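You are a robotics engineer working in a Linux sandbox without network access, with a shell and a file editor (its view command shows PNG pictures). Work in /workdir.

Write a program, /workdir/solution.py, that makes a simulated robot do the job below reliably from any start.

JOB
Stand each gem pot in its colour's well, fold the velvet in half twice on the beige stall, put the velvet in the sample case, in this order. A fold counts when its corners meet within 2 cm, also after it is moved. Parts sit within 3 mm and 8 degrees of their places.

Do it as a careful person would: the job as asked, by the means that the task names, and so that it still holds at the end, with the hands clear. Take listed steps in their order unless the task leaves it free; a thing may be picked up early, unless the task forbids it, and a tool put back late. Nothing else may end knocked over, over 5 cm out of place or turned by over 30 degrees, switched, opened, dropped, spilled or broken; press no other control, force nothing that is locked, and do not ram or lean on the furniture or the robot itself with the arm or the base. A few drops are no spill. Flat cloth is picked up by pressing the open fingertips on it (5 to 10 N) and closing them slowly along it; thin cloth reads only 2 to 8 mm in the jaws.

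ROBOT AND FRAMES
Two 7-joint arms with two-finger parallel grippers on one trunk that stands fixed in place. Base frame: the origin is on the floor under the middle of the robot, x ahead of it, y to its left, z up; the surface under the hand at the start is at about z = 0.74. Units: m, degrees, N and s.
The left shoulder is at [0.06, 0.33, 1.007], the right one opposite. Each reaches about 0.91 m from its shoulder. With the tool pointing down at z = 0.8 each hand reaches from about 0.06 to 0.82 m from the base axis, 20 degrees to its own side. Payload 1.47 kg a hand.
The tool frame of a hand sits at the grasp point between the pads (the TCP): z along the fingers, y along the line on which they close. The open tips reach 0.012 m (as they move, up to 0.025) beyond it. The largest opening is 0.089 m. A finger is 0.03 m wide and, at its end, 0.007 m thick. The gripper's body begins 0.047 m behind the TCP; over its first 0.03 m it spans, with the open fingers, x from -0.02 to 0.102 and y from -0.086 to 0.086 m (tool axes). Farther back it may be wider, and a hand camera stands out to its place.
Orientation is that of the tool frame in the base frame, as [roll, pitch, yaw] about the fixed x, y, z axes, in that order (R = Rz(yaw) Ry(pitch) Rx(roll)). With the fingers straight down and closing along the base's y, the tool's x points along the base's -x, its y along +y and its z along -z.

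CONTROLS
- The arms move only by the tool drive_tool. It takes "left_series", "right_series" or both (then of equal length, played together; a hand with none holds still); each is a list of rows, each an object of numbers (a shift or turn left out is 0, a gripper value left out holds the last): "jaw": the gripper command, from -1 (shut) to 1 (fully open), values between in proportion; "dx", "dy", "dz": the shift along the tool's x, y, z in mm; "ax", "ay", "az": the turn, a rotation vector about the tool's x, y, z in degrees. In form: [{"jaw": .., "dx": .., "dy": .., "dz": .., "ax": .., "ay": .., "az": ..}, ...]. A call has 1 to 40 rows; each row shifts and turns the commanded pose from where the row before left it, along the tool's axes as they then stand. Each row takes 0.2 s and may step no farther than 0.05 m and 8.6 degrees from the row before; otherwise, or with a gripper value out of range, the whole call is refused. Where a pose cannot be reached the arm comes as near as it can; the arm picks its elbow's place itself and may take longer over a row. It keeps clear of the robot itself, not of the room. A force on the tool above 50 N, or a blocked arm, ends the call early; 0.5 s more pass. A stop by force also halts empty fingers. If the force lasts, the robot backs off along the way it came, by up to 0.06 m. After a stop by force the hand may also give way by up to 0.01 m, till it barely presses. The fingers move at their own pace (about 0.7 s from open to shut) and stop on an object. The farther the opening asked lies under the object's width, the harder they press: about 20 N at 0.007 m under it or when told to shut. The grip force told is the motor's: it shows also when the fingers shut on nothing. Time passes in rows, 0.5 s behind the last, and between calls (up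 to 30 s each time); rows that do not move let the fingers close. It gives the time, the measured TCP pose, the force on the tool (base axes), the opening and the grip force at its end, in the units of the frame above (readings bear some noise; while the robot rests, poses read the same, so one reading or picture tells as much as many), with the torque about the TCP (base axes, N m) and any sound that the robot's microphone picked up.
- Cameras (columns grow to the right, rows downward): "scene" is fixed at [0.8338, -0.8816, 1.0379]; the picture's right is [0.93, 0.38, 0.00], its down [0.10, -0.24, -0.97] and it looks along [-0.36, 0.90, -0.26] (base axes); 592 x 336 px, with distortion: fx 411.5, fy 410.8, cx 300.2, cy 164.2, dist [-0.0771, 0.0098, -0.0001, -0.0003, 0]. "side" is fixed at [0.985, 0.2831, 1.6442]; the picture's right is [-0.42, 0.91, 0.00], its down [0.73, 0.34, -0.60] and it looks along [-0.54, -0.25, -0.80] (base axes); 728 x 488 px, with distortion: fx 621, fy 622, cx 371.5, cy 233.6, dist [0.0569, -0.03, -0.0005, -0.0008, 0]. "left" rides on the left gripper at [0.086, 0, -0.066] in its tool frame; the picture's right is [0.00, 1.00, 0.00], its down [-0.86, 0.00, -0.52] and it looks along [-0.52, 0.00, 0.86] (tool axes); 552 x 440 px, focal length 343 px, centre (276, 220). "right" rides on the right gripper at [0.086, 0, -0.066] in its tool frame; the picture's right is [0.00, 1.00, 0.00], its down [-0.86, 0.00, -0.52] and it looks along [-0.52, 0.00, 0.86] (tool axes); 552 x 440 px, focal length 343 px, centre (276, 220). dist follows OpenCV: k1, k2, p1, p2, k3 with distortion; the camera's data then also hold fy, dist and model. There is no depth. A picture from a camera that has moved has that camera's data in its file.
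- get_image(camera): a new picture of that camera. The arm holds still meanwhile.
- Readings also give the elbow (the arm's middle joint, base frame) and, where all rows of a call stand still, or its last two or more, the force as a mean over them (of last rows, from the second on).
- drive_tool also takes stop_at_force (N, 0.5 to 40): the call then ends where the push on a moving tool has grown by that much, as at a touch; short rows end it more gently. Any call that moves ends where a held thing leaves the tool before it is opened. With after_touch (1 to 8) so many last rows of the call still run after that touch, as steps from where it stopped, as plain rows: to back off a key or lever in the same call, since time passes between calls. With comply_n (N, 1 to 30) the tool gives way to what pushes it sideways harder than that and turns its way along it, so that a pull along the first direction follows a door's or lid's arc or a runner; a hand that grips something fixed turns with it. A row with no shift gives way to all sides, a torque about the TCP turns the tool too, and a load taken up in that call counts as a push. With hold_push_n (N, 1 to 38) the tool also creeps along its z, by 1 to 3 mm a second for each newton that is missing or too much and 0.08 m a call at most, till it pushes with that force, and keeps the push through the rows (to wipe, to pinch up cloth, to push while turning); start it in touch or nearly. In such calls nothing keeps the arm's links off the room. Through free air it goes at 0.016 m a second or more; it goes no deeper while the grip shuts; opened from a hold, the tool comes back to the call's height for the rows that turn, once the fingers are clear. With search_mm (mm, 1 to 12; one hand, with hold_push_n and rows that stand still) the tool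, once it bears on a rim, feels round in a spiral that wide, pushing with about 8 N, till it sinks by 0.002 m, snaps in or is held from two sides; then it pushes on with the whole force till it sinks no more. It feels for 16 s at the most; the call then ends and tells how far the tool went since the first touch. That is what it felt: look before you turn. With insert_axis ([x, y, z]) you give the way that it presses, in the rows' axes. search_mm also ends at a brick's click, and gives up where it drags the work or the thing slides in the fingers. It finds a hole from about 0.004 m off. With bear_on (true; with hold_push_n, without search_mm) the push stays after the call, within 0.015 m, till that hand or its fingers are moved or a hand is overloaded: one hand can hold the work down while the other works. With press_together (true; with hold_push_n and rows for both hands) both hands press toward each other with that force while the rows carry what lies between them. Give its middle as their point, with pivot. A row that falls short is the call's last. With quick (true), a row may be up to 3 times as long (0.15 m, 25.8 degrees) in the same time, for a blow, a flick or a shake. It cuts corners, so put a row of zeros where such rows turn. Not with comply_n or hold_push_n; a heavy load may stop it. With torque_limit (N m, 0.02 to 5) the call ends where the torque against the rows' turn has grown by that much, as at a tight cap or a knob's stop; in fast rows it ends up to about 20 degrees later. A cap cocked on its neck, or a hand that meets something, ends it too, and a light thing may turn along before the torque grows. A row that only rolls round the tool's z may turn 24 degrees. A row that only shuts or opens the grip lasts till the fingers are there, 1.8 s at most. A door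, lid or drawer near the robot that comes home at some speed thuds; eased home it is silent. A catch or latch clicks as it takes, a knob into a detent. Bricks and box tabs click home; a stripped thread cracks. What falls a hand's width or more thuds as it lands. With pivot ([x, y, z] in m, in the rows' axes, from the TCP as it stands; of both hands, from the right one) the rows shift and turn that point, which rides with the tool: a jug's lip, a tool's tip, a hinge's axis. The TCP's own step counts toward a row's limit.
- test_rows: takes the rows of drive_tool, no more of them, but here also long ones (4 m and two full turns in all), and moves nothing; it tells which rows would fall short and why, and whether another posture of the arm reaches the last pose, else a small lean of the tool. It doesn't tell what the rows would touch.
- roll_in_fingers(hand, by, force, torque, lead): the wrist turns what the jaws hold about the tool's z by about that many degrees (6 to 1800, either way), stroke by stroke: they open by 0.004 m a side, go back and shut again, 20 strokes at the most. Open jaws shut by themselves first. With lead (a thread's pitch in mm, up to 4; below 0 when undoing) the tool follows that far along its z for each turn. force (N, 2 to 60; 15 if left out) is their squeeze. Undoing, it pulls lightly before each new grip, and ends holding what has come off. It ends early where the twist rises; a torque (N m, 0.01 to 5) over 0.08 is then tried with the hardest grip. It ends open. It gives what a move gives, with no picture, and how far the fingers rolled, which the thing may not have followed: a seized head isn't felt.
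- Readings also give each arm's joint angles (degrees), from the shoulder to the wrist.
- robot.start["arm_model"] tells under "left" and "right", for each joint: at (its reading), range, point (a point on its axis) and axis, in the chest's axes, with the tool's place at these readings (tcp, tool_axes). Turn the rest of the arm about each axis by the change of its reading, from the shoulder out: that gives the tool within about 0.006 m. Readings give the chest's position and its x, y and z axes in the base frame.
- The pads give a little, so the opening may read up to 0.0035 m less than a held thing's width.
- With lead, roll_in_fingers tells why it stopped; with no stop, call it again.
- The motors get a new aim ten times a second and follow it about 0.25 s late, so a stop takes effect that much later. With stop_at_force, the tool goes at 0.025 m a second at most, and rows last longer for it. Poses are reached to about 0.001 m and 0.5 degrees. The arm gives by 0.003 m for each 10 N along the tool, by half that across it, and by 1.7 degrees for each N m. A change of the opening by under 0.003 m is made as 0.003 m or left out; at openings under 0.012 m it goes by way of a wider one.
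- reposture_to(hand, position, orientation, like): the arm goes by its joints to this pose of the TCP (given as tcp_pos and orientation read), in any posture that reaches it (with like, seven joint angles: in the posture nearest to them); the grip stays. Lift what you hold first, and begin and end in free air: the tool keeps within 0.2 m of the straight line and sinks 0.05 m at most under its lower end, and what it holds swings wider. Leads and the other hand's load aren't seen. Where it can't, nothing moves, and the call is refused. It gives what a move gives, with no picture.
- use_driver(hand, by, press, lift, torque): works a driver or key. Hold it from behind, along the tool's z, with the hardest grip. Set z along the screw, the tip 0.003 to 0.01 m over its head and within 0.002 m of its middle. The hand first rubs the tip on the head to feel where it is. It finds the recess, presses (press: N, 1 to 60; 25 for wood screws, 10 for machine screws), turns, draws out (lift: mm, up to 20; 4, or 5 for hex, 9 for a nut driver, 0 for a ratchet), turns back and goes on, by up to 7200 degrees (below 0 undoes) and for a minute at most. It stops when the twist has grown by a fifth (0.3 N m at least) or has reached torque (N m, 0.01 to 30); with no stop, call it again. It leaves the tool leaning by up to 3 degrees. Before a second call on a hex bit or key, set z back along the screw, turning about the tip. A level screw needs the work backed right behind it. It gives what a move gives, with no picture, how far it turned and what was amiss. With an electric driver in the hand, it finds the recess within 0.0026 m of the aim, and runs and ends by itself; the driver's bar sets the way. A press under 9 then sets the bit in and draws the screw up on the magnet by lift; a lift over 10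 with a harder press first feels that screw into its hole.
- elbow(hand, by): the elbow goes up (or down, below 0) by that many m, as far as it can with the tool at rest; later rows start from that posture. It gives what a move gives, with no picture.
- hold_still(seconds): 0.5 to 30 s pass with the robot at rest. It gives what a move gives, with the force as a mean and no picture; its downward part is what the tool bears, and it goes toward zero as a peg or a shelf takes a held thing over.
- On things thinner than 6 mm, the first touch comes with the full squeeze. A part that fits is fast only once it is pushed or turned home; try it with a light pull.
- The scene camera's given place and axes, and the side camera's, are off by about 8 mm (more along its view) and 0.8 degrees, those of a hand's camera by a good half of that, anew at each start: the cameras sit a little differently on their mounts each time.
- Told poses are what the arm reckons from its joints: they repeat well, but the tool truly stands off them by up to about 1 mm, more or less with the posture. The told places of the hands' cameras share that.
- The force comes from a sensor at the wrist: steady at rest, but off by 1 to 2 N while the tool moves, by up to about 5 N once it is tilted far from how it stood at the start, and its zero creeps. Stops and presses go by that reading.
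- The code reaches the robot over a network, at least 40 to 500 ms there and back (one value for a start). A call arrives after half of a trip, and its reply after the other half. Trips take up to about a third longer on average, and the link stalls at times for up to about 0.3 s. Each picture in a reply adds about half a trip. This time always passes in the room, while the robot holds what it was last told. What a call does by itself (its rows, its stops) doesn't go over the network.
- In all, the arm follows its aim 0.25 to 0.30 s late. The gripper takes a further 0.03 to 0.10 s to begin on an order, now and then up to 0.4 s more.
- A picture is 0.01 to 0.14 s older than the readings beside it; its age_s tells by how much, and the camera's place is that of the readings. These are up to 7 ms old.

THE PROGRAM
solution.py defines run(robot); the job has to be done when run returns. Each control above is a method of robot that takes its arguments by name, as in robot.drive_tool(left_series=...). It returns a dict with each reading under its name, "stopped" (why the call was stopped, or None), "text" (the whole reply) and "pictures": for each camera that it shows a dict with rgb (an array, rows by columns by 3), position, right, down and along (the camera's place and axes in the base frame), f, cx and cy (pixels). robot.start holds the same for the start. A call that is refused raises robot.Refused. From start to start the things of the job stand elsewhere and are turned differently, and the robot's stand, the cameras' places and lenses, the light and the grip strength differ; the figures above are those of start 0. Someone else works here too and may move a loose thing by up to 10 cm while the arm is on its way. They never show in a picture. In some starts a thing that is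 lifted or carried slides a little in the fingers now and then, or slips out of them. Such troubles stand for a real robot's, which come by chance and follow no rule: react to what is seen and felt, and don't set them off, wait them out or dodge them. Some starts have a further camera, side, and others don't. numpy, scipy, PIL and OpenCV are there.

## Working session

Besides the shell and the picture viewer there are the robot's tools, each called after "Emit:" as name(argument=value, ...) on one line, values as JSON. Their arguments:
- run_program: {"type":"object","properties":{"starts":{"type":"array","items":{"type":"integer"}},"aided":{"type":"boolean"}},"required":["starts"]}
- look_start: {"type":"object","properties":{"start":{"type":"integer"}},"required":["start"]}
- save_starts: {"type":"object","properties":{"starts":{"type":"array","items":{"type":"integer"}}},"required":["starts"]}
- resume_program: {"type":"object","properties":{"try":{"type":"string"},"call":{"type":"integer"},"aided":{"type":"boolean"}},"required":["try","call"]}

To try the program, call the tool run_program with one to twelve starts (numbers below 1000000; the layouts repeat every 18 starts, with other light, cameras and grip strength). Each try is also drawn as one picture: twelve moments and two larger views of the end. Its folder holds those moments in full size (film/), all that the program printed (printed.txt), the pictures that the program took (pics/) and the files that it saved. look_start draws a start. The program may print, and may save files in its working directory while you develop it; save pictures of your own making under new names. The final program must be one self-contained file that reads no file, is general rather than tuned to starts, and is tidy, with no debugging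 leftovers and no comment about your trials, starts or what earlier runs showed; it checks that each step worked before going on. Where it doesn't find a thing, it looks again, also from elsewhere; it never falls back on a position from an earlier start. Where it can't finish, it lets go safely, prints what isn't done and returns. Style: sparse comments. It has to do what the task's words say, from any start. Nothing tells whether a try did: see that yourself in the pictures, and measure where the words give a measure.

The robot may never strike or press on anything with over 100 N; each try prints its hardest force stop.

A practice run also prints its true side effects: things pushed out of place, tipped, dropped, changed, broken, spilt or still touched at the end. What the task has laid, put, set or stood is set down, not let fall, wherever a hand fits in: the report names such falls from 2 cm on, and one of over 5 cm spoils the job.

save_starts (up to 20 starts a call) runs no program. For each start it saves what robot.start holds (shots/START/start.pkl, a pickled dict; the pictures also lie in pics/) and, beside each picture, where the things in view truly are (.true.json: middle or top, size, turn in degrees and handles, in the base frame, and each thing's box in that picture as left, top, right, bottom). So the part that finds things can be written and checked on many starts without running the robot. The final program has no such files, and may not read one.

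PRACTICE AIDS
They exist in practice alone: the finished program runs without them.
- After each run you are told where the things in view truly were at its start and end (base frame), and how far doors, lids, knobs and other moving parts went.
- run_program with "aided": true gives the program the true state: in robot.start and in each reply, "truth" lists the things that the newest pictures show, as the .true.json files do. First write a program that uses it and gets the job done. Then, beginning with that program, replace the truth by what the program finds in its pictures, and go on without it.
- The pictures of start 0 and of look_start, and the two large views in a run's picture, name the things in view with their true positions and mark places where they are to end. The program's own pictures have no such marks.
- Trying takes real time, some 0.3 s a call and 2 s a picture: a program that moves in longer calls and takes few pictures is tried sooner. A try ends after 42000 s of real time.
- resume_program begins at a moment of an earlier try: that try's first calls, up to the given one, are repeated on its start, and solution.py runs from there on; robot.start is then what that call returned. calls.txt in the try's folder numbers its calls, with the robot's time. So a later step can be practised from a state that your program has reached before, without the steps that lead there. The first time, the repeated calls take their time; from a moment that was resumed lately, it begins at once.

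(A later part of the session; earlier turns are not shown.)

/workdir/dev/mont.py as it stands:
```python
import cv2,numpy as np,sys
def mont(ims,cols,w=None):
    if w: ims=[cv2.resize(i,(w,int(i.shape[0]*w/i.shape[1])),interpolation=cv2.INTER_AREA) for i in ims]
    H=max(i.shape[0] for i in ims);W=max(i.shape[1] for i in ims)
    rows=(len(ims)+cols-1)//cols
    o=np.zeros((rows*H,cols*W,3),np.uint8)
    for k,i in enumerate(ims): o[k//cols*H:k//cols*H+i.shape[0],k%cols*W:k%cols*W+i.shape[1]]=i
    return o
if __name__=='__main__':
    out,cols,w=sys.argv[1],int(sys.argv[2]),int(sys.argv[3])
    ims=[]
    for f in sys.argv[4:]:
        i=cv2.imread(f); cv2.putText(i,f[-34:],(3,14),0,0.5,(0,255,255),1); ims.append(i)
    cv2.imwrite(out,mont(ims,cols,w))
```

```bash
cd /workdir && cat src/f_velvet.py src/g_main.py dev/dbg.py dev/b.sh
```

```text
# ---------------------------------------------------------------- the velvet

def pair(middle, height, line, half, lean=0., width=0.):
    """Both hands on a line, the left one ahead, closing across it; lean tips the fingers to its right."""
    poses = {}
    for hand, side in SIDE.items():
        R = pointing(line + 90 - 90 * side, lean, line - 90)
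        poses[hand] = by_tips(at(middle, TABLE + height) + side * half * toward(line), R, width), R, width
    return poses


def under(p, height, way, lean, width=0.):
    """A hand that leans along way, with its lower fingertip at this height over p."""
    R = pointing(way + 90, lean, way)
    across = R.apply([0, 1, 0])
    return by_tips(at(p, TABLE + height) + np.sign(across[2]) * across * width / 2, R, width), R, width


class Velvet:
    """The first fold is pinched up along its crease. After that the velvet is only taken by its faces,
    where it hangs over the stall's end, so that its layers cannot shift."""

    HAND = 'left'
    OVERHANG, SLANT, AJAR = 0.026, 55, 0.06

    def __init__(self, stall):
        self.stall, self.rig = stall, stall.rig
        self.rig.park('right')
        seen = find_velvet(stall.views, Grid(stall.spot(0.3, 0.4), (0.3, 0.4), 0.003))
        self.outline = self.locate(seen.middle if seen else stall.spot(0.25, 0.35), 0.44)
        self.size, self.area = self.outline.sides.mean(), self.outline.area
        self.open_side = 0

    def locate(self, guess, distance, hand=HAND):
        """Looks for the velvet where it should be, then all over the stall."""
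        for target in [guess] + [self.stall.spot(x, y) for y in (0.25, 0.6, 0.9) for x in (0.15, 0.4)]:
            views = []
            for yaw in (0, -50, 50):
                views += self.rig.look(hand, target - 0.13 * distance * toward(yaw), yaw, 25, distance)
                outline = find_velvet(views, Grid(target, 0.32, 0.001))
                if outline is None:
                    break
                if outline.whole:
                    self.outline = outline
                    return outline
                target = outline.middle
            distance = 0.4
        raise Trouble('the velvet was not found')

    def held(self, hand):
        return 0.0012 < self.rig.width(hand) < 0.013

    def press(self, poses, force):
        """Sets the open fingertips down and shares the load evenly between the two of each hand."""
        rig = self.rig
        above = {h: (p + 0.016 * UP, R) for h, (p, R, _) in poses.items()}
        rig.follow([{h: (p + 0.046 * UP, R, w) for h, (p, R, w) in poses.items()}, above, above], step=0.03)
        rig.trim(above, 0.001)
        idle = {h: np.array(rig.state[h + '_moment']) for h in poses}
        rig.follow([{h: (p + 0.003 * UP, R) for h, (p, R, _) in poses.items()}], step=0.006)
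        rolls = dict.fromkeys(poses, 0.)
        for _ in range(4):
            rig.drive({h: [rig.row(turn=(rolls[h] / 2, 0, 0))] * 2 + [rig.row()] * 4 for h in poses}, hold_push_n=force)
            for h, (_, R, w) in poses.items():
                uneven = (rig.state[h + '_moment'] - idle[h]) @ R.apply([1, 0, 0]) / (force * (w / 2 + 0.003))
                rolls[h] = 0.8 * np.clip(uneven, -1, 1) * (abs(uneven) > 0.45)
            if not any(rolls.values()):
                break

    def ease_off(self, hands):
        self.rig.drive({h: [self.rig.row((0, 0, -0.004))] * 2 + [self.rig.row()] * 2 for h in hands})
        self.rig.aim.update({h: self.rig.pose(h) for h in hands})

    def slide(self, spot, yaw, goal, turn):
        """Draws the velvet over the felt under the open fingertips, and looks where it lies then."""
        rig, hand, width, R, middle = self.rig, self.HAND, 0.08, pointing(yaw), self.outline.middle
        if not rig.travel(hand, at(spot, rig.HIGH), R):
            raise Trouble('the velvet is out of reach')
        if self.outline.shown(rig.picture(hand)):
            self.press({hand: (by_tips(at(spot, TABLE), R, width), R, width)}, 6)
            p, R = rig.aim[hand]
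            rig.move(hand, *[(p + t * at(goal - spot), spin(t * turn) * R) for t in (0.5, 1)], step=0.01, turn=2, hold_push_n=6)
            self.ease_off([hand])
            middle = goal + spin(turn).apply(middle - spot)
        else: print('   NOT SHOWN')  #D
        self.locate(middle, 0.1 + np.sqrt(self.outline.area))

    def pinch_crease(self, place):
        """Pinches up the velvet's middle line at both ends; gives its middle, direction and half length."""
        rig, width = self.rig, 0.04
        for _ in range(5):
            o = self.outline
            hover = pair(o.middle, 0.12, o.yaw + 90, 0.13, width=OPEN)
            lifted = pair(o.middle, 0.17, o.yaw + 90, 0.14)
            if abs(o.yaw) > 25 or not all(rig.reaches(h, *poses[h][:2]) for h in HANDS for poses in (hover, lifted)):
                rig.park('right')
                goal = place + 0.04 * toward(0)
                lead = 0.06 * unit(goal - o.middle)
                self.slide(o.middle + lead, 0, goal + spin(-o.yaw).apply(lead), -o.yaw)
                continue
            if not all(rig.travel(h, *hover[h]) for h in HANDS):
                continue
            o = find_velvet([rig.picture(h) for h in HANDS], Grid(o.middle, 0.3, 0.001))
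            if o: print('  open', mm(o.sides), mm(o.middle - self.outline.middle), round(o.yaw - self.outline.yaw, 1))  #D
            if o and gap(o.middle, self.outline.middle) < 0.01 and np.ptp(o.sides) < 0.025:
                left, right = (o.border(np.mean(o.side(a), 0), a) for a in (o.yaw + 90, o.yaw - 90))
                middle, line, half = (left + right) / 2, heading(left - right), gap(left, right) / 2 - 0.016
                self.press(pair(middle, 0, line, half, width=width), 8)
                closing = [rig.row(width=w) for w in (*np.linspace(width, 0, 8), 0, 0)]
                rig.drive(dict.fromkeys(HANDS, closing), hold_push_n=8)
                self.ease_off(HANDS)
                print('  widths', [mm(rig.width(h), 1) for h in HANDS], end='')  #D
                if all(map(self.held, HANDS)):
                    return middle, line, half
                rig.drive(dict.fromkeys(HANDS, closing[::-1]), hold_push_n=4)
                self.ease_off(HANDS)
            rig.park('right')
            self.locate(self.outline.middle, 0.44)
        raise Trouble('the velvet could not be pinched up')

    def fold_once(self):
        """Lifts the crease till both halves hang from it, then draws them out flat toward the robot."""
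        rig, stall, end = self.rig, self.stall, 95
        place = np.array([max(0.53, stall.spot(0.14, 0.4)[0]), max(0.17, stall.case.point(0.14, 0.37)[1]), 0])
        start, line, half = self.pinch_crease(place)
        away, hanging = toward(end - 90), self.size / 2 - 0.02
        last = place - (self.size / 4 - 0.02) * away
        first = last + (hanging + 0.04) * away
        rig.follow([pair(start + t * (first - start), hanging + 0.025, line + t * (end - line), half, 15 * t)
                    for t in (*np.linspace(0, 1, 6), 1, 1)], step=0.02, turn=5)
        if not all(map(self.held, HANDS)):
            raise Trouble('the velvet slipped from the fingers')
        rig.follow([pair(first - 0.02 * away, hanging - 0.008, end, half, 15), pair(first - 0.05 * away, hanging - 0.02, end, half, 15),
                    pair(last, 0.012, end, half, 30)], step=0.013)
        rig.follow([pair(last, 0.012 + w / 4, end, half, 30, w) for w in (0.013, 0.013, 0.025, 0.04)]
                   + [pair(last - 0.04 * away, 0.06, end, half, 30, 0.04)], step=0.015)
        rel(rig, 'free', -away, end)  #D
        rig.park('right')
        self.open_side = end - 90
        self.check_fold(self.locate(place, 0.33), 1)

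    def check_fold(self, outline, folds):
        """Layers that lie 2 cm apart make the outline larger than this."""
        short, long = np.sort([outline.sides[::2].max(), outline.sides[1::2].max()])
        print('  fold', folds, mm(outline.sides), mm(self.size), round(outline.area / self.area * 2 ** folds, 2))  #D
        if short > self.size / 2 + 0.012 or long > self.size / folds + 0.02 or abs(outline.area / self.area * 2 ** folds - 1) > 0.15:
            raise Trouble("the velvet's corners do not meet")

    def scooping(self, p, way):
        """The poses that take the lower finger down past the overhang, in under it, and up with its swing."""
        rim, inward = self.stall.end, toward(way)
        p = rim.crossing(p, way)
        clear = 0.004 + 0.015 * abs(np.tan(np.radians(way - rim.way)))
        path = ((0.02, 0.13, -25), (clear + 0.032, 0.02, -8), (clear + 0.032, -0.033, -5), (clear, -0.035, 0), (clear, -0.035, 0),
                (0.014, -0.024, 0), (0.016, -0.011, 0), (0.009, 0.004, 0), (0.009, 0.004, 0))
        return [under(p - out * inward, height, way, self.SLANT + lean, self.AJAR) for out, height, lean in path], p - 0.009 * inward

    def hang_over(self, facing, inset):
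        """Slides the side that faces this way out over the stall's end; gives where and which way to take it."""
        rim, o = self.stall.end, self.outline

        def grip_line():
            way = facing + wrap(o.yaw - facing, 90)
            corner, other = o.side(way)
            return corner + inset * unit(other - corner), way

        p, facing = grip_line()
        depth = gap(o.border(p, facing), o.border(p, facing + 180))
        station = self.stall.spot(0.025 + self.size / 2 - inset, 0)
        ways = [way for way in rim.way - 180 + np.arange(0, 31, 10)
                if all(self.rig.reaches(self.HAND, *pose[:2]) for pose in self.scooping(station + 0.01 * rim.out, way)[0])]
        if not ways:
            raise Trouble("the stall's end is out of reach")
        goal = station - self.OVERHANG * toward(ways[0])
        for _ in range(5):
            grip = o.border(p, facing + 180) + depth * toward(facing)
            turn = wrap(ways[0] + 180 - facing)
            if _: print('  over', mm(grip - goal)[:2], round(turn, 1), 'way', round(ways[0]), end='')  #D
            if abs((grip - goal) @ rim.out) < 0.005 and gap(grip, goal) < 0.015 and abs(turn) < 5:
                return grip, facing - 180
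            spot = o.middle + 0.015 * toward(facing - 90) + (depth - self.size / 2) / 4 * toward(facing)
            self.slide(spot, facing - 90, goal + spin(turn).apply(spot - grip), turn)
            if gap(self.outline.middle, goal) < gap(o.middle, goal) - 0.03 or gap(self.outline.middle, goal) < depth / 2 + 0.02:
                facing += turn
            o = self.outline
            p, facing = grip_line()
        raise Trouble("the velvet could not be slid to the stall's end")

    def take(self, p, way, thickness):
        """Takes the overhanging edge by its faces; gives the place of the fingertips, or None."""
        rig, hand = self.rig, self.HAND
        poses, tips = self.scooping(p, way)
        if not rig.travel(hand, *poses[0]) or rig.move(hand, poses[1], step=0.02):
            return None
        if not rig.move(hand, *poses[2:], step=0.005, stop_at_force=10):
            rig.move(hand, *[under(tips, 0.004, way, self.SLANT, w) for w in (*np.linspace(self.AJAR, 0, 14), 0, 0)])
            print(' took', mm(rig.width(hand), 1), end=''); rig.picture(hand)  #D
            if self.held(hand) and rig.width(hand) > thickness:
                return tips
            rig.grip([hand], 0.02)
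        p, R = rig.aim[hand]
        rig.move(hand, (p - 0.03 * toward(way), R), poses[1], poses[0], step=0.01)
        return None

    def fetch(self, facing, inset, thickness):
        for _ in range(3):
            grip, way = self.hang_over(facing, inset)
            tips = self.take(grip, way, thickness)
            if tips is not None:
                return tips, way
            facing = way + 180
            self.locate(self.outline.middle, 0.33)
            self.slide(self.outline.middle, facing - 90, self.outline.middle + 0.06 * toward(way), 0)
        raise Trouble("the velvet's edge could not be taken")

    def fold_again(self):
        """Takes one end and drapes it onto the other, mirroring its loose corners onto theirs."""
        rig, hand, out = self.rig, self.HAND, self.stall.end.out
        length = gap(*self.outline.side(self.open_side))
        start, taken = self.fetch(self.open_side + 90, 0.07, 0.0018)
        resting, moving = self.outline.side(taken + 90)
        moving = moving + (gap(moving, resting) - length) / (toward(taken) @ out) * out
        across = unit(resting - moving)
        end = start + ((resting + moving - 2 * start) @ across) * across
        way = taken + 2 * wrap(heading(across) - taken)
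        rig.move(hand, under((start + end) / 2, 0.39 * self.size, heading(across), 0), *[under(end, 0.014, way, -50)] * 2, step=0.013, turn=5)
        if not self.held(hand):
            raise Trouble('the velvet slipped from the fingers')
        rig.move(hand, *[under(end, 0.014, way, -50, w) for w in (0.013, 0.013, 0.02)],
                 under(end + 0.045 * across, 0.03, way, -50, 0.02), step=0.013)
        rig.rise(hand)
        rel(rig, 'free', -across, way + 90)  #D
        self.open_side = heading(across) + 90
        self.check_fold(self.locate(end - 0.06 * across, 0.26), 2)

    def laying(self, inset):
        """The poses that hang the packet into the bay and draw it out flat; the last place and way."""
        case = self.stall.case
        way = case.yaw - 90
        middle = case.bay() + (self.size / 4 - 0.006 - inset) * toward(case.yaw)
        end = middle - (self.size / 4 - 0.019) * toward(way)
        for ahead, turn in ((0.04, 0), (0.04, 10), (0.02, 10), (0.01, 20), (-0.01, 30)):
            poses = [under(middle + ahead * toward(way), height, way + turn, 60) for height in (0.185, 0.145)]
            if all(self.rig.reaches(self.HAND, *pose[:2]) for pose in poses):
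                return poses + [under(end, 0.026, way, 35)] * 2, end, way
        raise Trouble('the case is out of reach')

    def put_in_case(self):
        rig, hand, stall, inset = self.rig, self.HAND, self.stall, 0.05
        stall.watch_case()
        poses = self.laying(inset)[0]
        tips, way = self.fetch(self.open_side, inset, 0.0026)
        rel(rig, 'held', toward(way), way - 90)  #D
        rig.move(hand, under(tips + 0.05 * toward(way), 0.11, way, 30), under(tips + 0.13 * toward(way), 0.195, way, 20),
                 poses[0], poses[0], step=0.025)
        if not self.held(hand):
            raise Trouble('the velvet slipped from the fingers')
        stall.watch_case()
        poses, end, way = self.laying(inset)
        rig.move(hand, *poses, step=0.013)
        rig.picture(hand); rig.picture('right')  #D
        rig.move(hand, *[under(end, 0.026, way, 35, w) for w in (0.013, 0.013, 0.02)],
                 *[under(end - back * toward(way), height, way, 35, 0.02) for back, height in ((0.025, 0.042), (0.06, 0.1))], step=0.01)
        rel(rig, 'free', toward(way), way - 90)  #D
        rig.park(hand)
        outline = self.locate(stall.case.bay(), 0.3, 'right')
        self.check_fold(outline, 2)
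        print('  in bay', mm(np.abs(stall.case.own(outline.edge) - stall.case.own(stall.case.bay())).max(0)))  #D
        if np.abs(stall.case.own(outline.edge) - stall.case.own(stall.case.bay())).max() > 0.118:
            raise Trouble('the velvet does not lie wholly in the case')


# ---------------------------------------------------------------- the job

def run(robot):
    rig = Rig(robot)
    todo = ['standing the gem pots in their wells', 'the first fold', 'the second fold', 'putting the velvet in the case']
    try:
        stall = Stall(rig)
        if not SKIP: Pots(stall).run()  #D
        #F Pots(stall).run()
        del todo[0]
        velvet = Velvet(stall)
        for step in (velvet.fold_once, velvet.fold_again, velvet.put_in_case):
            step()
            del todo[0]
    except (Trouble, robot.Refused) as why:
        print(f'Not done: {", ".join(todo)} ({why}).')
    rig.withdraw()
SKIP = False  #D

def mm(v, d=0):
    v = np.round(np.asarray(v) * 1000, d)
    return (v if d else v.astype(int)).tolist()
SEEN = {}
def thing(rig, name, key='centre'):
    for s in (rig.robot.start, rig.state):
        for t in s.get('truth', []):
            if key in t and (s is rig.state or t['name'] not in SEEN): SEEN[t['name']] = t
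    return SEEN.get(name)
def true_pot(rig, c):
    t = thing(rig, c + ' gem pot'); return np.array(t['centre']) if t else np.zeros(3)
def true_well(rig, k):
    t = thing(rig, 'sample case'); return np.array(t['centre']) + spin(t['yaw'] + 90).apply([-0.1113, (k - 2) * 0.047, 0]) if t else np.zeros(3)
def in_hand(rig, c, tag):
    t = thing(rig, c + ' gem pot'); p, R = rig.pose('right')
    print('  ', tag, t and (mm(R.inv().apply(t['centre'] - p)), t['tilt']), rig.width('right'), end='')
def tr(rig, tag=''):
    t = thing(rig, 'velvet')
    if not t: return
    c = np.array(t['own_corners']); d = lambda i, j: mm(np.linalg.norm(c[i] - c[j]))
    sp = max(d(i, j) for i, j in itertools.combinations(range(4), 2))
    if tag is not None: print('  T', tag, str(mm(c - [0, 0, .74])).replace(' ', ''), mm(t['top_z'] - .74), t['lies_open'], 'spread %d' % sp if sp < 100 else '')
    return c
def rel(rig, tag, d, line):
    c = tr(rig, None)
    if c is None: return
    sp = max(np.linalg.norm(c[i] - c[j]) for i, j in itertools.combinations(range(4), 2)); f = lambda x: str(mm(x)).replace(' ', '')
    if sp < 0.2: c = c - c.mean(0); print(' |', tag, 's' + f(c @ -d), 't' + f(c @ toward(line)), 'SP', mm(sp), end='')
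    else: e = c[[3, 2]] - c[:2]; print(' |', tag, 'o' + f(e @ -d), 'l' + f(e @ toward(line)), end='')
    if tag == 'free': print(' top', mm(thing(rig, 'velvet')['top_z'] - .74))
class Quick:
    """calibrates on the spot, for cloth-only tests"""
    def __init__(s, rig):
        s.rig = rig; c = tr(rig, None).mean(0); views = [View(rig.robot.start['pictures'][h], h) for h in HANDS]
        for hand, t in (('left', c + [0, .25, 0]), ('right', c + [0, -.3, 0])):
            for a in ((0, 0, 0.21), (90 * SIDE[hand], 15, 0.36)): views += rig.look(hand, t, *a)
        k = Case(true_well(rig, 2), 0)
        rig.mounts, sup = fit_mounts(views, c, lambda p: k.clearance(p) < 0.03)
        open('mounts.txt', 'w').write(repr({h: m.tolist() for h, m in rig.mounts.items()}))
def variant(robot, **options):
    rng = np.random.default_rng(int(robot.start['pictures']['scene']['rgb'].sum()))
    v = {k: o[rng.integers(len(o))] for k, o in options.items()}; print(v); return v
def fold_one(rig, V, way, rot, lean=30):
    A, B, C, D = tr(rig, None); mid = at((A + C) / 2); line = heading(A - B)
    for h, (p, R) in pair(mid, 0.12, line, 0.13).items(): rig.travel(h, p, R)
    o = V.measure(mid, line, 0.13)
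    l, r = (o.border(np.mean(o.side(a), 0), a) for a in (line, line + 180)); line = heading(l - r); half = gap(l, r) / 2 - 0.016
    V.pinch(opened(pair((l + r) / 2, 0, line, half, width=0.04), 0.04))
    c = np.array([0.54 if way < 0 else 0.42, 0.17, 0]); end = 95
    V.lay((l + r) / 2, line, c, end, half, 0, way, lean)
    o = V.measure(c, end, 0.13)
    rig.park('right')
    c2 = np.array([0.50, 0.12, 0])
    V.slide('left', o.middle, end - 90, c2, 90 * rot)
    for h, (p, R) in pair(c2, 0.12, end, 0.09).items(): rig.travel(h, p, R)
    return c2, end

import builtins
def print(*a, **k):
    builtins.print(*a, **k, file=open('notes.txt', 'a'))
    if a and str(a[0]).startswith('Not done'): builtins.print(*a)
#!/bin/bash
# usage: b.sh [extra files]   (debug build)
cd /workdir; cat src/*.py dev/dbg.py "$@" > solution.py; python3 -m py_compile solution.py
```

```bash
cd /workdir && for s in 0 10 11 16; do echo "=== $s"; cat runs/040_start$s/notes.txt; done; ls runs/040_start0
```

```text
=== 0
rims [-101, 920, 0] 180.4 90.8
red -90 0 lid [-0.1, -3.0] 0.96 moved 53
red -90 0 lid [0.5, -2.2] 0.96 moved 2
   gripped ([-2, 1, 24], 0) 0.0296   carried ([-2, 1, 24], 0) 0.0296   case ([1.4, -1.3], np.float64(-1.0)) was [1.1, 1.0] [ 18.   8.  -2. 133.   0.  40. 106.]
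   pot-well [0.3, 0.0] depth 0.0 [-0.4, -0.3, 0.0]
yellow -90 0 lid [1.0, -1.7] 1.0 moved 2
   gripped ([-2, 1, 24], 0) 0.0296   carried ([-2, 1, 23], 0) 0.0296   case ([0.9, -0.8], np.float64(-0.2)) was [0.6, -1.3] [ 18.   6.  -8. 136.   1.  39.  99.]
   pot-well [0.3, 1.0] depth -0.4 [-0.5, -0.3, 0.3]
green -90 0 lid [1.0, -1.7] 1.0 moved 2
   gripped ([-2, 1, 24], 0) 0.0299   carried ([-2, 0, 24], 0) 0.0299   case ([0.7, -1.3], np.float64(-0.6)) was [0.7, -0.8] [ 13.   5. -10. 136.   2.  39.  92.]
   pot-well [0.3, 1.0] depth 9.7 [-0.5, 0.1, -0.6]
   searched [1.0, 0.5, -1.1]
blue -90 0 lid [1.4, -1.7] 1.0 moved 2
   gripped ([-2, 1, 24], 0) 0.0296   carried ([-2, 1, 23], 0) 0.0296   case ([0.8, -1.2], np.float64(-1.8)) was [-1.0, -2.3] [  7.   5. -10. 136.   1.  39.  87.]
   pot-well [0.1, 1.1] depth -0.7 [-0.4, 0.1, 0.0]
black -90 0 lid [1.7, -1.8] 1.0 moved 3
   gripped ([-2, 1, 23], 0) 0.0299   carried ([-2, 0, 23], 0) 0.0299   case None was [0.2, -1.1] [  7.   6. -16. 135.   3.  39.  81.]
   pot-well [0.9, 1.0] depth -0.4 [-0.4, -0.2, 0.1]
  open [318, 317, 319, 306] [-1, 1, 0] 0.2
  widths [2.0, 2.0] | free o[-4,-1] l[-15,-14] top 21
  fold 1 [319, 158, 334, 139] 320 1.01
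  over [-3, -1] 0.6 way -89 took 1.7  over [-1, -4] 0.5 way -89 took 1.7  over [-4, -2] -0.6 way -89 took 1.7Not done: the second fold, putting the velvet in the case (the velvet's edge could not be taken).
=== 10
rims [-102, 924, 0] 179.8 89.8
red -30 12 lid [0.2, 0.2] 0.82 moved 1
   gripped ([-2, 0, 26], 0) 0.03   carried ([-2, -1, 26], 0) 0.03   case ([0.2, 0.1], np.float64(-0.2)) was [-0.2, 0.7] [ 47.   4.  -9. 136. -12.  48. 137.]
   pot-well [1.3, 1.0] depth 10.7 [0.0, 0.0, -0.1]
   STOP 75.7 stopped in row 6 (right hand): it sank and bears again, or is held from two sides; the commanded pose is now t
   searched [0.1, 0.1, 0.0]
yellow -90 0 lid [0.1, -0.3] 0.96 moved 1
   gripped ([0, 0, 24], 0) 0.03   carried ([-1, -1, 24], 0) 0.03   case ([0.1, 0.0], np.float64(-0.2)) was [0.0, 0.1] [ 32.  -5.  -4. 148.  -1.  37. 119.]
   pot-well [0.3, 1.0] depth 10.3 [0.1, -0.3, 0.1]
   searched [1.5, 0.4, -1.3]
green -90 0 lid [0.1, -0.9] 0.87 moved 1
   gripped ([-1, 0, 24], 0) 0.03   carried ([-1, 0, 25], 0) 0.03   case ([-0.2, 1.1], np.float64(-0.8)) was [-2.0, 0.0] [ 30.  -9. -10. 152.  -3.  37. 113.]
   pot-well [-0.7, 2.0] depth 0.2 [0.3, 0.0, 0.0]
blue -90 0 lid [-0.1, -0.7] 0.98 moved 1
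   gripped ([-1, -1, 24], 0) 0.03   carried ([0, 0, 26], 0) 0.0296   case ([-0.8, 0.8], np.float64(-0.8)) was [-0.9, 1.1] [ 28. -11. -15. 154.  -5.  37. 108.]
   pot-well [0.3, 1.0] depth 1.4 [0.3, -0.4, 0.2]
black -90 0 lid [-0.5, -1.2] 0.98 moved 1
   gripped ([-1, 0, 24], 0) 0.03   carried ([0, -1, 24], 0) 0.03   case None was [-1.5, 0.8] [ 21. -13. -16. 156.  -6.  37. 101.]
   pot-well [-1.7, 2.0] depth 0.1 [0.4, 0.2, -0.1]
  open [320, 320, 321, 315] [1, -2, 0] 0.2
  widths [2.1, 2.1] | free o[0,-2] l[-8,-6] top 16
  fold 1 [321, 158, 329, 156] 319 1.01
  over [0, 0] 0.8 way -90   astray left [400, 749, 758] [-1, -11, 14] 0.4
 took 27.9   astray left [399, 725, 904] [-1, 15, -132] 24.7
   STOP 306.9 stopped in row 4 (left hand): the held thing left the tool; the commanded pose is now the measured one
  over [0, -2] 1.4 way -90   astray left [399, 749, 758] [-1, -13, 15] 0.2
 took 31.9   astray left [399, 725, 904] [-1, 14, -130] 24.6
   STOP 365.7 stopped in row 4 (left hand): the held thing left the tool; the commanded pose is now the measured one
  over [0, -2] 1.0 way -90   astray left [399, 749, 758] [-1, -12, 15] 0.1
 took 31.5   astray left [399, 725, 904] [0, 14, -130] 24.9
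Not done: the second fold, putting the velvet in the case (the velvet's edge could not be taken).
=== 11
rims [-96, 924, 0] 179.5 90.0
red -90 0 lid [0.1, -1.2] 0.93 moved 1
   gripped ([-1, 0, 24], 0) 0.0296   carried ([-2, 0, 24], 0) 0.0296   case ([-0.0, -0.9], np.float64(-0.6)) was [-0.3, -0.0] [ 15.  -3.  -5. 146.  -0.  37. 101.]
   pot-well [-0.7, 1.0] depth -0.1 [-0.4, -0.1, -0.1]
yellow -90 0 lid [0.0, -1.7] 0.98 moved 1
   gripped ([-2, -1, 24], 0) 0.03   carried ([-1, 0, 24], 0) 0.0296   case ([0.1, -1.1], np.float64(-0.8)) was [-0.5, -0.9] [ 10.  -4.  -7. 147.  -1.  37.  94.]
   pot-well [0.3, 1.0] depth -0.1 [-0.6, -0.2, 0.6]
green -90 0 lid [-0.5, -0.7] 1.0 moved 1
   gripped ([-1, 0, 24], 0) 0.03   carried ([0, 0, 24], 0) 0.03   case ([-0.6, -0.8], np.float64(-0.0)) was [-0.5, -1.1] [  4.  -4.  -8. 147.  -1.  37.  88.]
   pot-well [0.3, 0.0] depth 18.5 [0.1, 0.1, 0.3]
   searched [7.8, -0.1, 17.7]
blue -90 0 lid [-0.8, -0.9] 0.91 moved 2
   gripped ([-1, -1, 24], 0) 0.0296   carried ([-1, -1, 24], 0) 0.0296   case ([0.0, -0.5], np.float64(-0.2)) was [-0.6, -0.8] [  7.  -3. -18. 146.  -2.  37.  80.]
   pot-well [0.3, 1.0] depth 10.7 [-0.2, 0.0, -0.3]
   searched [1.1, -0.0, -0.1]
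  open [319, 296, 322, 320] [-2, -1, 0] -0.3
  open [320, 296, 322, 319] [-2, -1, 0] 0.1
  open [320, 295, 323, 320] [-2, -1, 0] -0.2
  open [318, 296, 323, 319] [-2, 0, 0] -0.0
  open [319, 296, 323, 319] [-2, -1, 0] 0.1
Not done: the first fold, the second fold, putting the velvet in the case (the velvet could not be pinched up).
=== 16
rims [-100, 925, 0] 179.9 90.1
red -30 12 lid [1.4, -1.0] 0.93 moved 1
   gripped ([-3, -1, 27], 0) 0.0297   carried ([-4, 0, 26], 0) 0.0297   case ([0.3, -1.2], np.float64(-0.4)) was [1.0, -0.4] [ 35.  10. -14. 129. -12.  46. 119.]
   pot-well [0.3, 1.0] depth 0.0 [-0.1, 0.0, 0.7]
yellow -90 0 lid [0.2, -0.9] 1.0 moved 2
   gripped ([-1, 0, 24], 0) 0.0299   astray right [487, -259, 828] [50, 30, 0] 0.2
   STOP 93.0 stopped in row 10 (right hand): the held thing left the tool; the commanded pose is now the measured one
   carried ([-42, -53, 41], 0) 0.0196yellow -90 0 lid [11.6, 15.4] 0.49 moved 43
green -90 0 lid [0.2, -0.7] 1.0 moved 1
   gripped ([-1, 0, 24], 0) 0.0299   carried ([0, 0, 24], 0) 0.0299   case None was [-0.4, -1.2] [ 11.   5.  -8. 137.   1.  38.  93.]
   pot-well [-0.7, 0.0] depth -0.1 [-0.3, -0.5, 0.3]
blue -90 0 lid [0.2, -0.9] 1.0 moved 1
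   gripped ([-1, 1, 24], 0) 0.0297   carried ([-1, 0, 27], 0) 0.0297   case ([0.1, -0.3], np.float64(-0.0)) was [-0.7, -1.2] [  7.   5. -10. 137.   2.  39.  86.]
   pot-well [0.3, 1.0] depth 2.6 [-0.8, -0.4, -0.1]
black -90 0 lid [0.8, -1.1] 1.0 moved 1
   gripped ([-1, 1, 24], 0) 0.0299   carried ([-1, 0, 24], 0) 0.0299   case ([0.2, -0.5], np.float64(-0.0)) was [0.1, -0.3] [  6.   6. -15. 135.   2.  39.  79.]
   pot-well [-0.7, 1.0] depth 2.3 [-0.2, -0.3, -0.1]
yellow -90 0 lid [-3.1, 24.5] 0.44 moved 13
yellow -90 0 lid [-0.5, 21.8] 0.38 moved 4
Not done: standing the gem pots in their wells, the first fold, the second fold, putting the velvet in the case (the yellow pot was not found).
calls.txt
film
film.png
log.txt
mounts.txt
notes.txt
pics
printed.txt
solution.py
```

View /workdir/runs/040_start11/film.png

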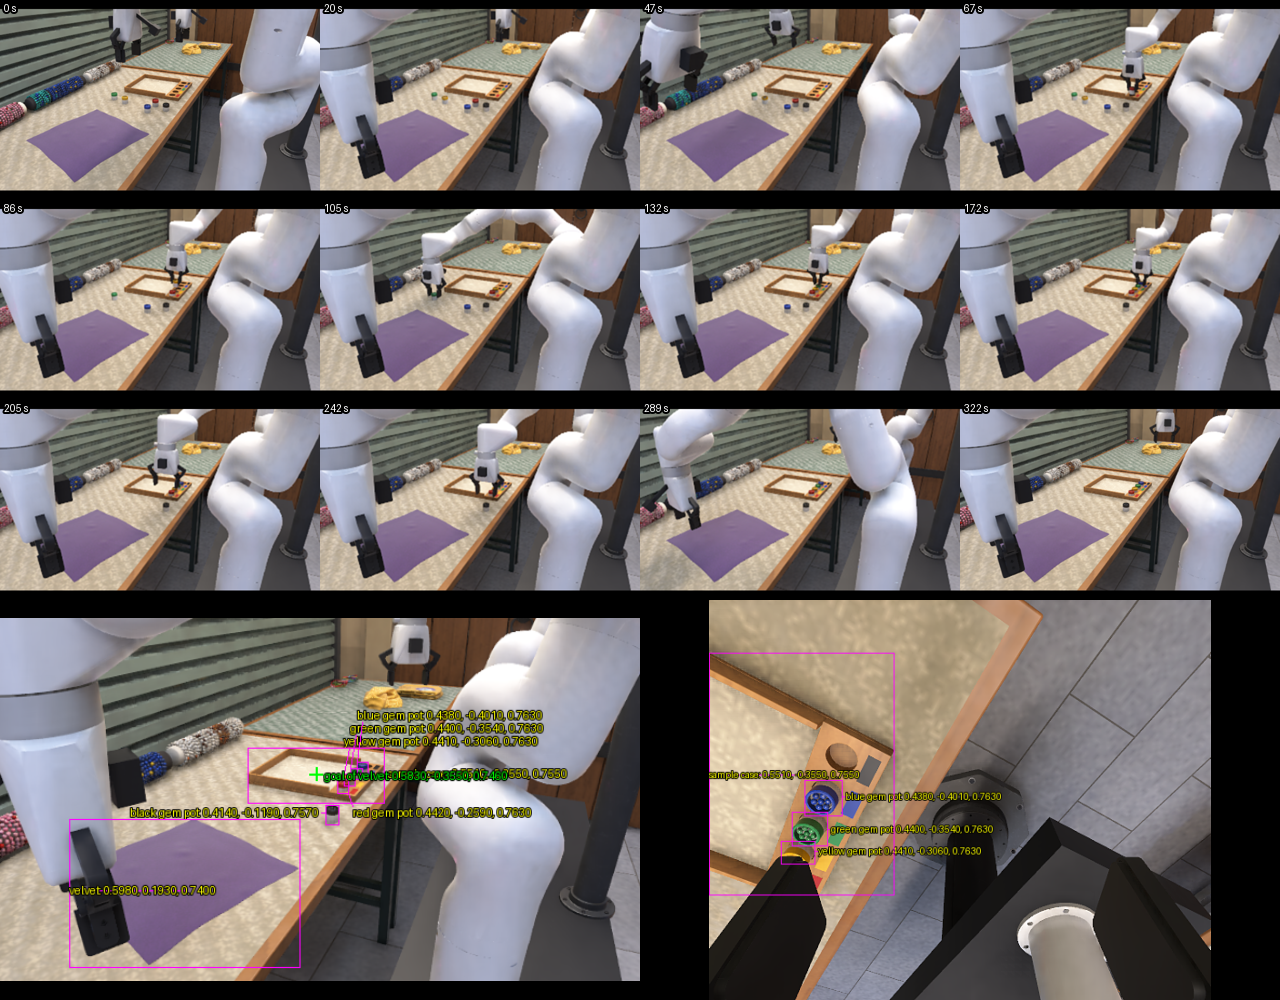

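```bash
cd /workdir && ls runs/040_start11/pics | grep png | tr '\n' ' '; echo; cat runs/040_start11/calls.txt | cut -c1-110 | sed -n 50,125p
```

```text
000_left.png 000_right.png 000_scene.png 000_side.png 004_left.png 007_left.png 011_left.png 015_right.png 018_right.png 021_right.png 025_right.png 028_left.png 033_right.png 039_right.png 048_right.png 055_right.png 066_right.png 073_right.png 083_right.png 089_right.png 098_right.png 103_right.png 106_right.png 111_right.png 114_right.png 118_right.png 122_right.png 126_right.png 129_right.png 134_right.png 137_right.png 142_right.png 145_right.png 149_right.png 153_right.png 157_right.png 160_left.png 164_left.png 165_right.png 168_left.png 172_left.png 173_right.png 176_left.png 179_left.png 180_right.png 184_left.png 187_left.png 188_right.png 192_left.png 195_left.png 196_right.png 199_left.png 
50 99.2 s reposture_to
51 100.6 s drive_tool
52 101.0 s get_image
53 102.8 s drive_tool
54 104.9 s drive_tool
55 107.0 s drive_tool
56 111.2 s drive_tool
57 111.6 s get_image
58 113.4 s drive_tool
59 114.2 s drive_tool
60 131.6 s drive_tool
61 133.6 s drive_tool
62 134.9 s drive_tool
63 137.4 s reposture_to
64 139.4 s drive_tool
65 139.8 s get_image
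66 141.4 s drive_tool
67 143.5 s drive_tool
68 145.6 s drive_tool
69 149.8 s drive_tool
70 150.2 s get_image
71 152.0 s drive_tool
72 154.3 s drive_tool
73 172.3 s drive_tool
74 174.2 s drive_tool
75 175.6 s drive_tool
76 177.6 s reposture_to
77 178.8 s drive_tool
78 179.2 s get_image
79 180.5 s drive_tool
80 182.4 s reposture_to
81 183.9 s drive_tool
82 184.2 s get_image
83 186.4 s reposture_to
84 187.7 s drive_tool
85 188.0 s get_image
86 189.3 s drive_tool
87 191.3 s reposture_to
88 193.1 s drive_tool
89 193.4 s get_image
90 195.6 s reposture_to
91 196.9 s drive_tool
92 197.2 s get_image
93 198.7 s drive_tool
94 200.6 s reposture_to
95 202.1 s drive_tool
96 202.5 s get_image
97 204.9 s reposture_to
98 206.1 s drive_tool
99 206.5 s get_image
100 207.8 s drive_tool
101 209.8 s reposture_to
102 211.2 s drive_tool
103 211.5 s get_image
104 213.8 s reposture_to
105 215.0 s drive_tool
106 215.4 s get_image
107 216.7 s drive_tool
108 218.6 s reposture_to
109 220.1 s drive_tool
110 220.4 s get_image
111 222.7 s reposture_to
112 223.9 s drive_tool
113 224.2 s get_image
114 225.6 s drive_tool
115 227.6 s reposture_to
116 229.0 s drive_tool
117 229.3 s get_image
118 231.6 s reposture_to
119 232.9 s drive_tool
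120 233.3 s get_image
121 234.6 s drive_tool
122 236.5 s reposture_to
123 238.0 s drive_tool
124 238.3 s get_image
125 240.6 s reposture_to
```

```bash
cd /workdir/runs/040_start11/pics && python3 /workdir/dev/mont.py /workdir/dev/m.png 3 500 098_right.png 103_right.png 106_right.png 111_right.png 164_left.png 165_right.png; tail -30 ../log.txt | cut -c1-120; sed -n 1,200p ../log.txt | awk '$1>100 && $1<180' | cut -c1-150
```

```text
149.8 right 17 [436, -402, 829] [0.1, 0.6, 0.6] 30 {}
152.0 right 3 [437, -402, 806] [-0.0, 0.2, 0.5] 30 {}
154.3 right 13 [438, -403, 797] [0.8, 0.1, 16.7] 30 {'stop_at_force': 4}
172.3 right 6 [438, -403, 786] [0.3, -0.1, -10.8] 30 {'hold_push_n': 8, 'search_mm': 4, 'insert_axis': [0.0, -1.22464679
174.2 right 2 [438, -403, 786] [0.0, -0.1, -0.1] 41 {}
175.6 right 3 [435, -402, 866] [-3.0, 0.2, -4.4] 41 {}
178.8 right 2 [414, -120, 836] [-0.2, -0.2, -0.4] 70 {}
180.5 right 1 [414, -120, 870] [-0.6, -0.5, 0.1] 70 {}
183.9 right 2 [461, -167, 993] [-0.1, 0.4, 0.2] 88 {}
187.7 right 2 [414, -120, 836] [-0.2, 0.4, -0.1] 70 {}
189.3 right 1 [415, -120, 870] [0.3, 0.2, 0.1] 70 {}
193.1 right 2 [462, -167, 993] [0.2, 0.3, 0.1] 88 {}
196.9 right 2 [415, -120, 836] [0.3, -0.2, -0.4] 70 {}
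198.7 right 1 [415, -120, 870] [0.2, 0.0, 0.4] 70 {}
202.1 right 2 [462, -167, 993] [-0.1, 0.2, 0.2] 88 {}
206.1 right 2 [415, -120, 836] [0.2, -0.1, -0.3] 70 {}
207.8 right 1 [415, -120, 870] [-0.0, -0.2, 0.1] 70 {}
211.2 right 2 [462, -168, 994] [0.2, -0.4, 0.4] 88 {}
215.0 right 2 [415, -120, 836] [-0.1, -0.2, 0.1] 70 {}
216.7 right 1 [415, -121, 870] [0.2, -0.3, 0.4] 70 {}
220.1 right 2 [462, -167, 993] [0.2, 0.3, 0.2] 88 {}
223.9 right 2 [414, -121, 836] [0.1, -0.3, -0.3] 70 {}
225.6 right 1 [415, -120, 870] [0.6, 0.0, 0.2] 70 {}
229.0 right 2 [462, -167, 993] [0.4, 0.2, 0.2] 88 {}
232.9 right 2 [415, -120, 835] [-0.2, 0.3, -0.7] 70 {}
234.6 right 1 [414, -121, 870] [-0.6, 0.1, 0.0] 70 {}
238.0 right 2 [462, -168, 994] [0.4, 0.1, 0.3] 88 {}
241.8 right 2 [414, -120, 836] [-0.0, 0.1, -0.4] 70 {}
243.4 right 1 [414, -120, 870] [-0.0, -0.1, 0.2] 70 {}
247.0 right 2 [462, -167, 993] [0.1, 0.1, -0.2] 88 {}
100.6 right 2 [696, -133, 836] [0.1, 0.0, 0.1] 70 {}
102.8 right 2 [696, -134, 809] [0.1, 0.0, -0.3] 46 {}
104.9 right 6 [695, -134, 781] [-0.3, 0.1, -0.3] 46 {'stop_at_force': 8}
107.0 right 4 [695, -134, 781] [0.0, 0.0, 0.2] 30 {}
111.2 right 17 [436, -356, 828] [0.0, -0.3, 0.0] 30 {}
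113.4 right 3 [436, -356, 806] [0.6, 0.0, 0.6] 29 {}
114.2 right 13 [436, -356, 805] [0.3, 0.1, 24.5] 20 {'stop_at_force': 4}
131.6 right 6 [444, -356, 804] [7.5, -0.2, -0.8] 20 {'hold_push_n': 8, 'search_mm': 4, 'insert_axis': [0.0, 0.0034906514152236376, 0.9999939076577905]
133.6 right 2 [444, -356, 804] [-0.1, -0.2, 0.0] 41 {}
134.9 right 2 [441, -357, 866] [-2.7, -1.1, -4.2] 41 {}
139.4 right 2 [484, -72, 836] [0.1, 0.6, 0.3] 70 {}
141.4 right 2 [484, -74, 808] [0.6, -0.5, -0.6] 46 {}
143.5 right 6 [483, -74, 780] [0.2, -0.2, -0.5] 46 {'stop_at_force': 8}
145.6 right 4 [483, -74, 781] [0.0, 0.0, 0.2] 30 {}
149.8 right 17 [436, -402, 829] [0.1, 0.6, 0.6] 30 {}
152.0 right 3 [437, -402, 806] [-0.0, 0.2, 0.5] 30 {}
154.3 right 13 [438, -403, 797] [0.8, 0.1, 16.7] 30 {'stop_at_force': 4}
172.3 right 6 [438, -403, 786] [0.3, -0.1, -10.8] 30 {'hold_push_n': 8, 'search_mm': 4, 'insert_axis': [0.0, -1.2246467991473535e-16, 1.0]}
174.2 right 2 [438, -403, 786] [0.0, -0.1, -0.1] 41 {}
175.6 right 3 [435, -402, 866] [-3.0, 0.2, -4.4] 41 {}
178.8 right 2 [414, -120, 836] [-0.2, -0.2, -0.4] 70 {}
```

View /workdir/dev/m.png

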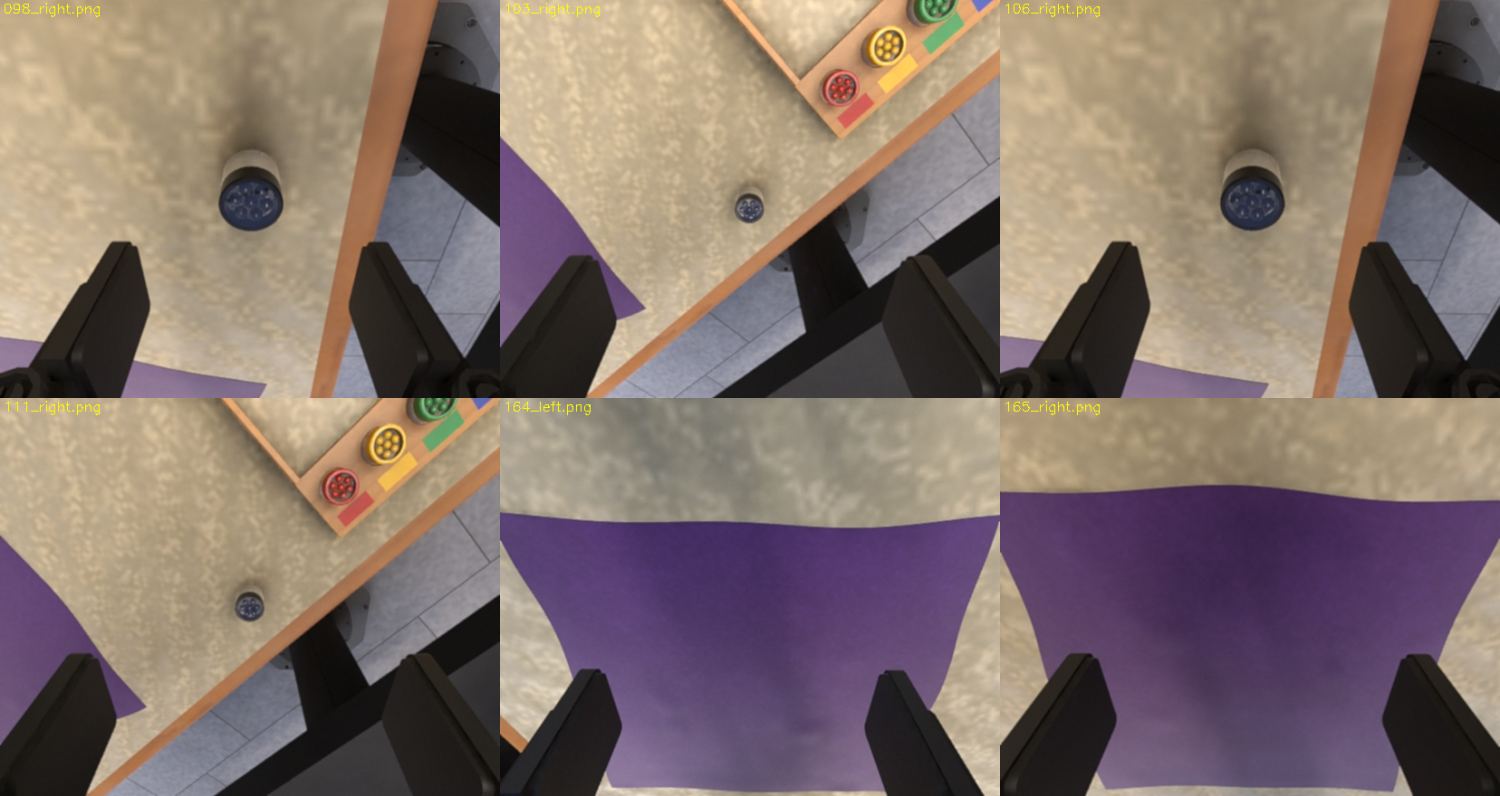

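```bash
cd /workdir/runs/040_start0/pics && ls | grep png | tail -22 | tr '\n' ' '; f=$(ls *.png | tail -22 | head -22); python3 /workdir/dev/mont.py /workdir/dev/m.png 4 400 $(ls *.png | tail -26 | head -12); for s in 3 5 12 14; do echo; echo == $s; grep -A20 open ../../040_start$s/notes.txt; done
```

```text
135_left.png 139_left.png 140_right.png 158_left.png 160_left.png 170_left.png 177_left.png 182_left.png 185_left.png 194_left.png 197_left.png 206_left.png 213_left.png 219_left.png 221_left.png 231_left.png 233_left.png 242_left.png 249_left.png 255_left.png 257_left.png 266_left.png 
== 3
  open [320, 311, 318, 317] [1, -1, 0] 0.6
  widths [1.9, 3.6] | free o[0,-6] l[-11,-11] top 18
  fold 1 [321, 145, 331, 156] 319 1.0
  over [1, -2] 0.9 way -90 took 2.4 | free s[3,-3,8,-7] t[-1,4,-1,-2] SP 15 top 27
  fold 2 [158, 151, 157, 169] 319 1.03
  over [1, 1] -0.4 way -90 took 3.1 | held s[-2,5,-1,-1] t[-2,4,-8,7] SP 15   astray left [656, -224, 787] [-2, -5, 9] 2.2
   astray left [655, -172, 867] [-3, -57, -72] 2.1
 | free s[-2,8,-2,-4] t[-7,15,-11,4] SP 33 top 43
  fold 2 [167, 136, 145, 152] 319 0.94
  in bay [86, 91, 0]

== 5
  open [321, 321, 320, 314] [3, 0, 0] 0.1
  widths [1.9, 1.9] | free o[0,-1] l[-8,-6] top 16
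  fold 1 [322, 159, 327, 156] 320 1.0
  over [-2, -1] -0.5 way -90 took 2.4 | free s[0,-3,4,-2] t[1,1,0,-1] SP 7 top 29
  fold 2 [156, 156, 160, 173] 320 1.04
  over [-4, 0] 1.4 way -90 took 3.6 | held s[2,1,-1,-3] t[1,2,-5,1] SP 17 | free s[4,-3,1,-2] t[1,1,-4,2] SP 7 top 28
  fold 2 [172, 166, 148, 144] 320 1.02
  in bay [103, 93, 0]

== 12
  open [320, 319, 321, 305] [1, 0, 0] -0.1
  widths [1.9, 1.9] | free o[0,-3] l[-9,-6] top 16
  fold 1 [320, 156, 326, 155] 319 1.0
  over [-4, -1] -0.7 way -90 took 2.9 | free s[1,-1,4,-4] t[1,1,-2,0] SP 8 top 27
  fold 2 [155, 158, 154, 172] 319 1.03
   STOP 345.9 stopped in row 4 (left hand): the held thing left the tool; the commanded pose is now the measured one
  over [5, -2] 2.4 way -90 took 3.5 | held s[2,1,-2,0] t[0,2,-6,4] SP 10 | free s[0,2,2,-4] t[-1,2,-4,3] SP 9 top 28
  fold 2 [170, 166, 154, 149] 319 1.05
  in bay [97, 90, 0]

== 14
  open [320, 322, 321, 315] [2, 0, 0] 0.0
  widths [2.0, 2.0] | free o[-1,-2] l[-7,-7] top 16
  fold 1 [320, 157, 328, 155] 319 1.0
  over [-3, -2] -0.5 way -90 took 2.3 | free s[1,-2,3,-2] t[0,1,-1,0] SP 6 top 29
  fold 2 [155, 159, 157, 169] 319 1.03
   STOP 292.3 stopped in row 4 (left hand): the held thing left the tool; the commanded pose is now the measured one
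  over [0, 1] 0.0 way -90 took 3.5 | held s[1,2,-1,-2] t[0,2,-4,2] SP 13 | free s[2,-1,1,-2] t[0,0,-4,2] SP 7 top 30
  fold 2 [170, 141, 150, 146] 319 0.97
  in bay [97, 90, 0]
```

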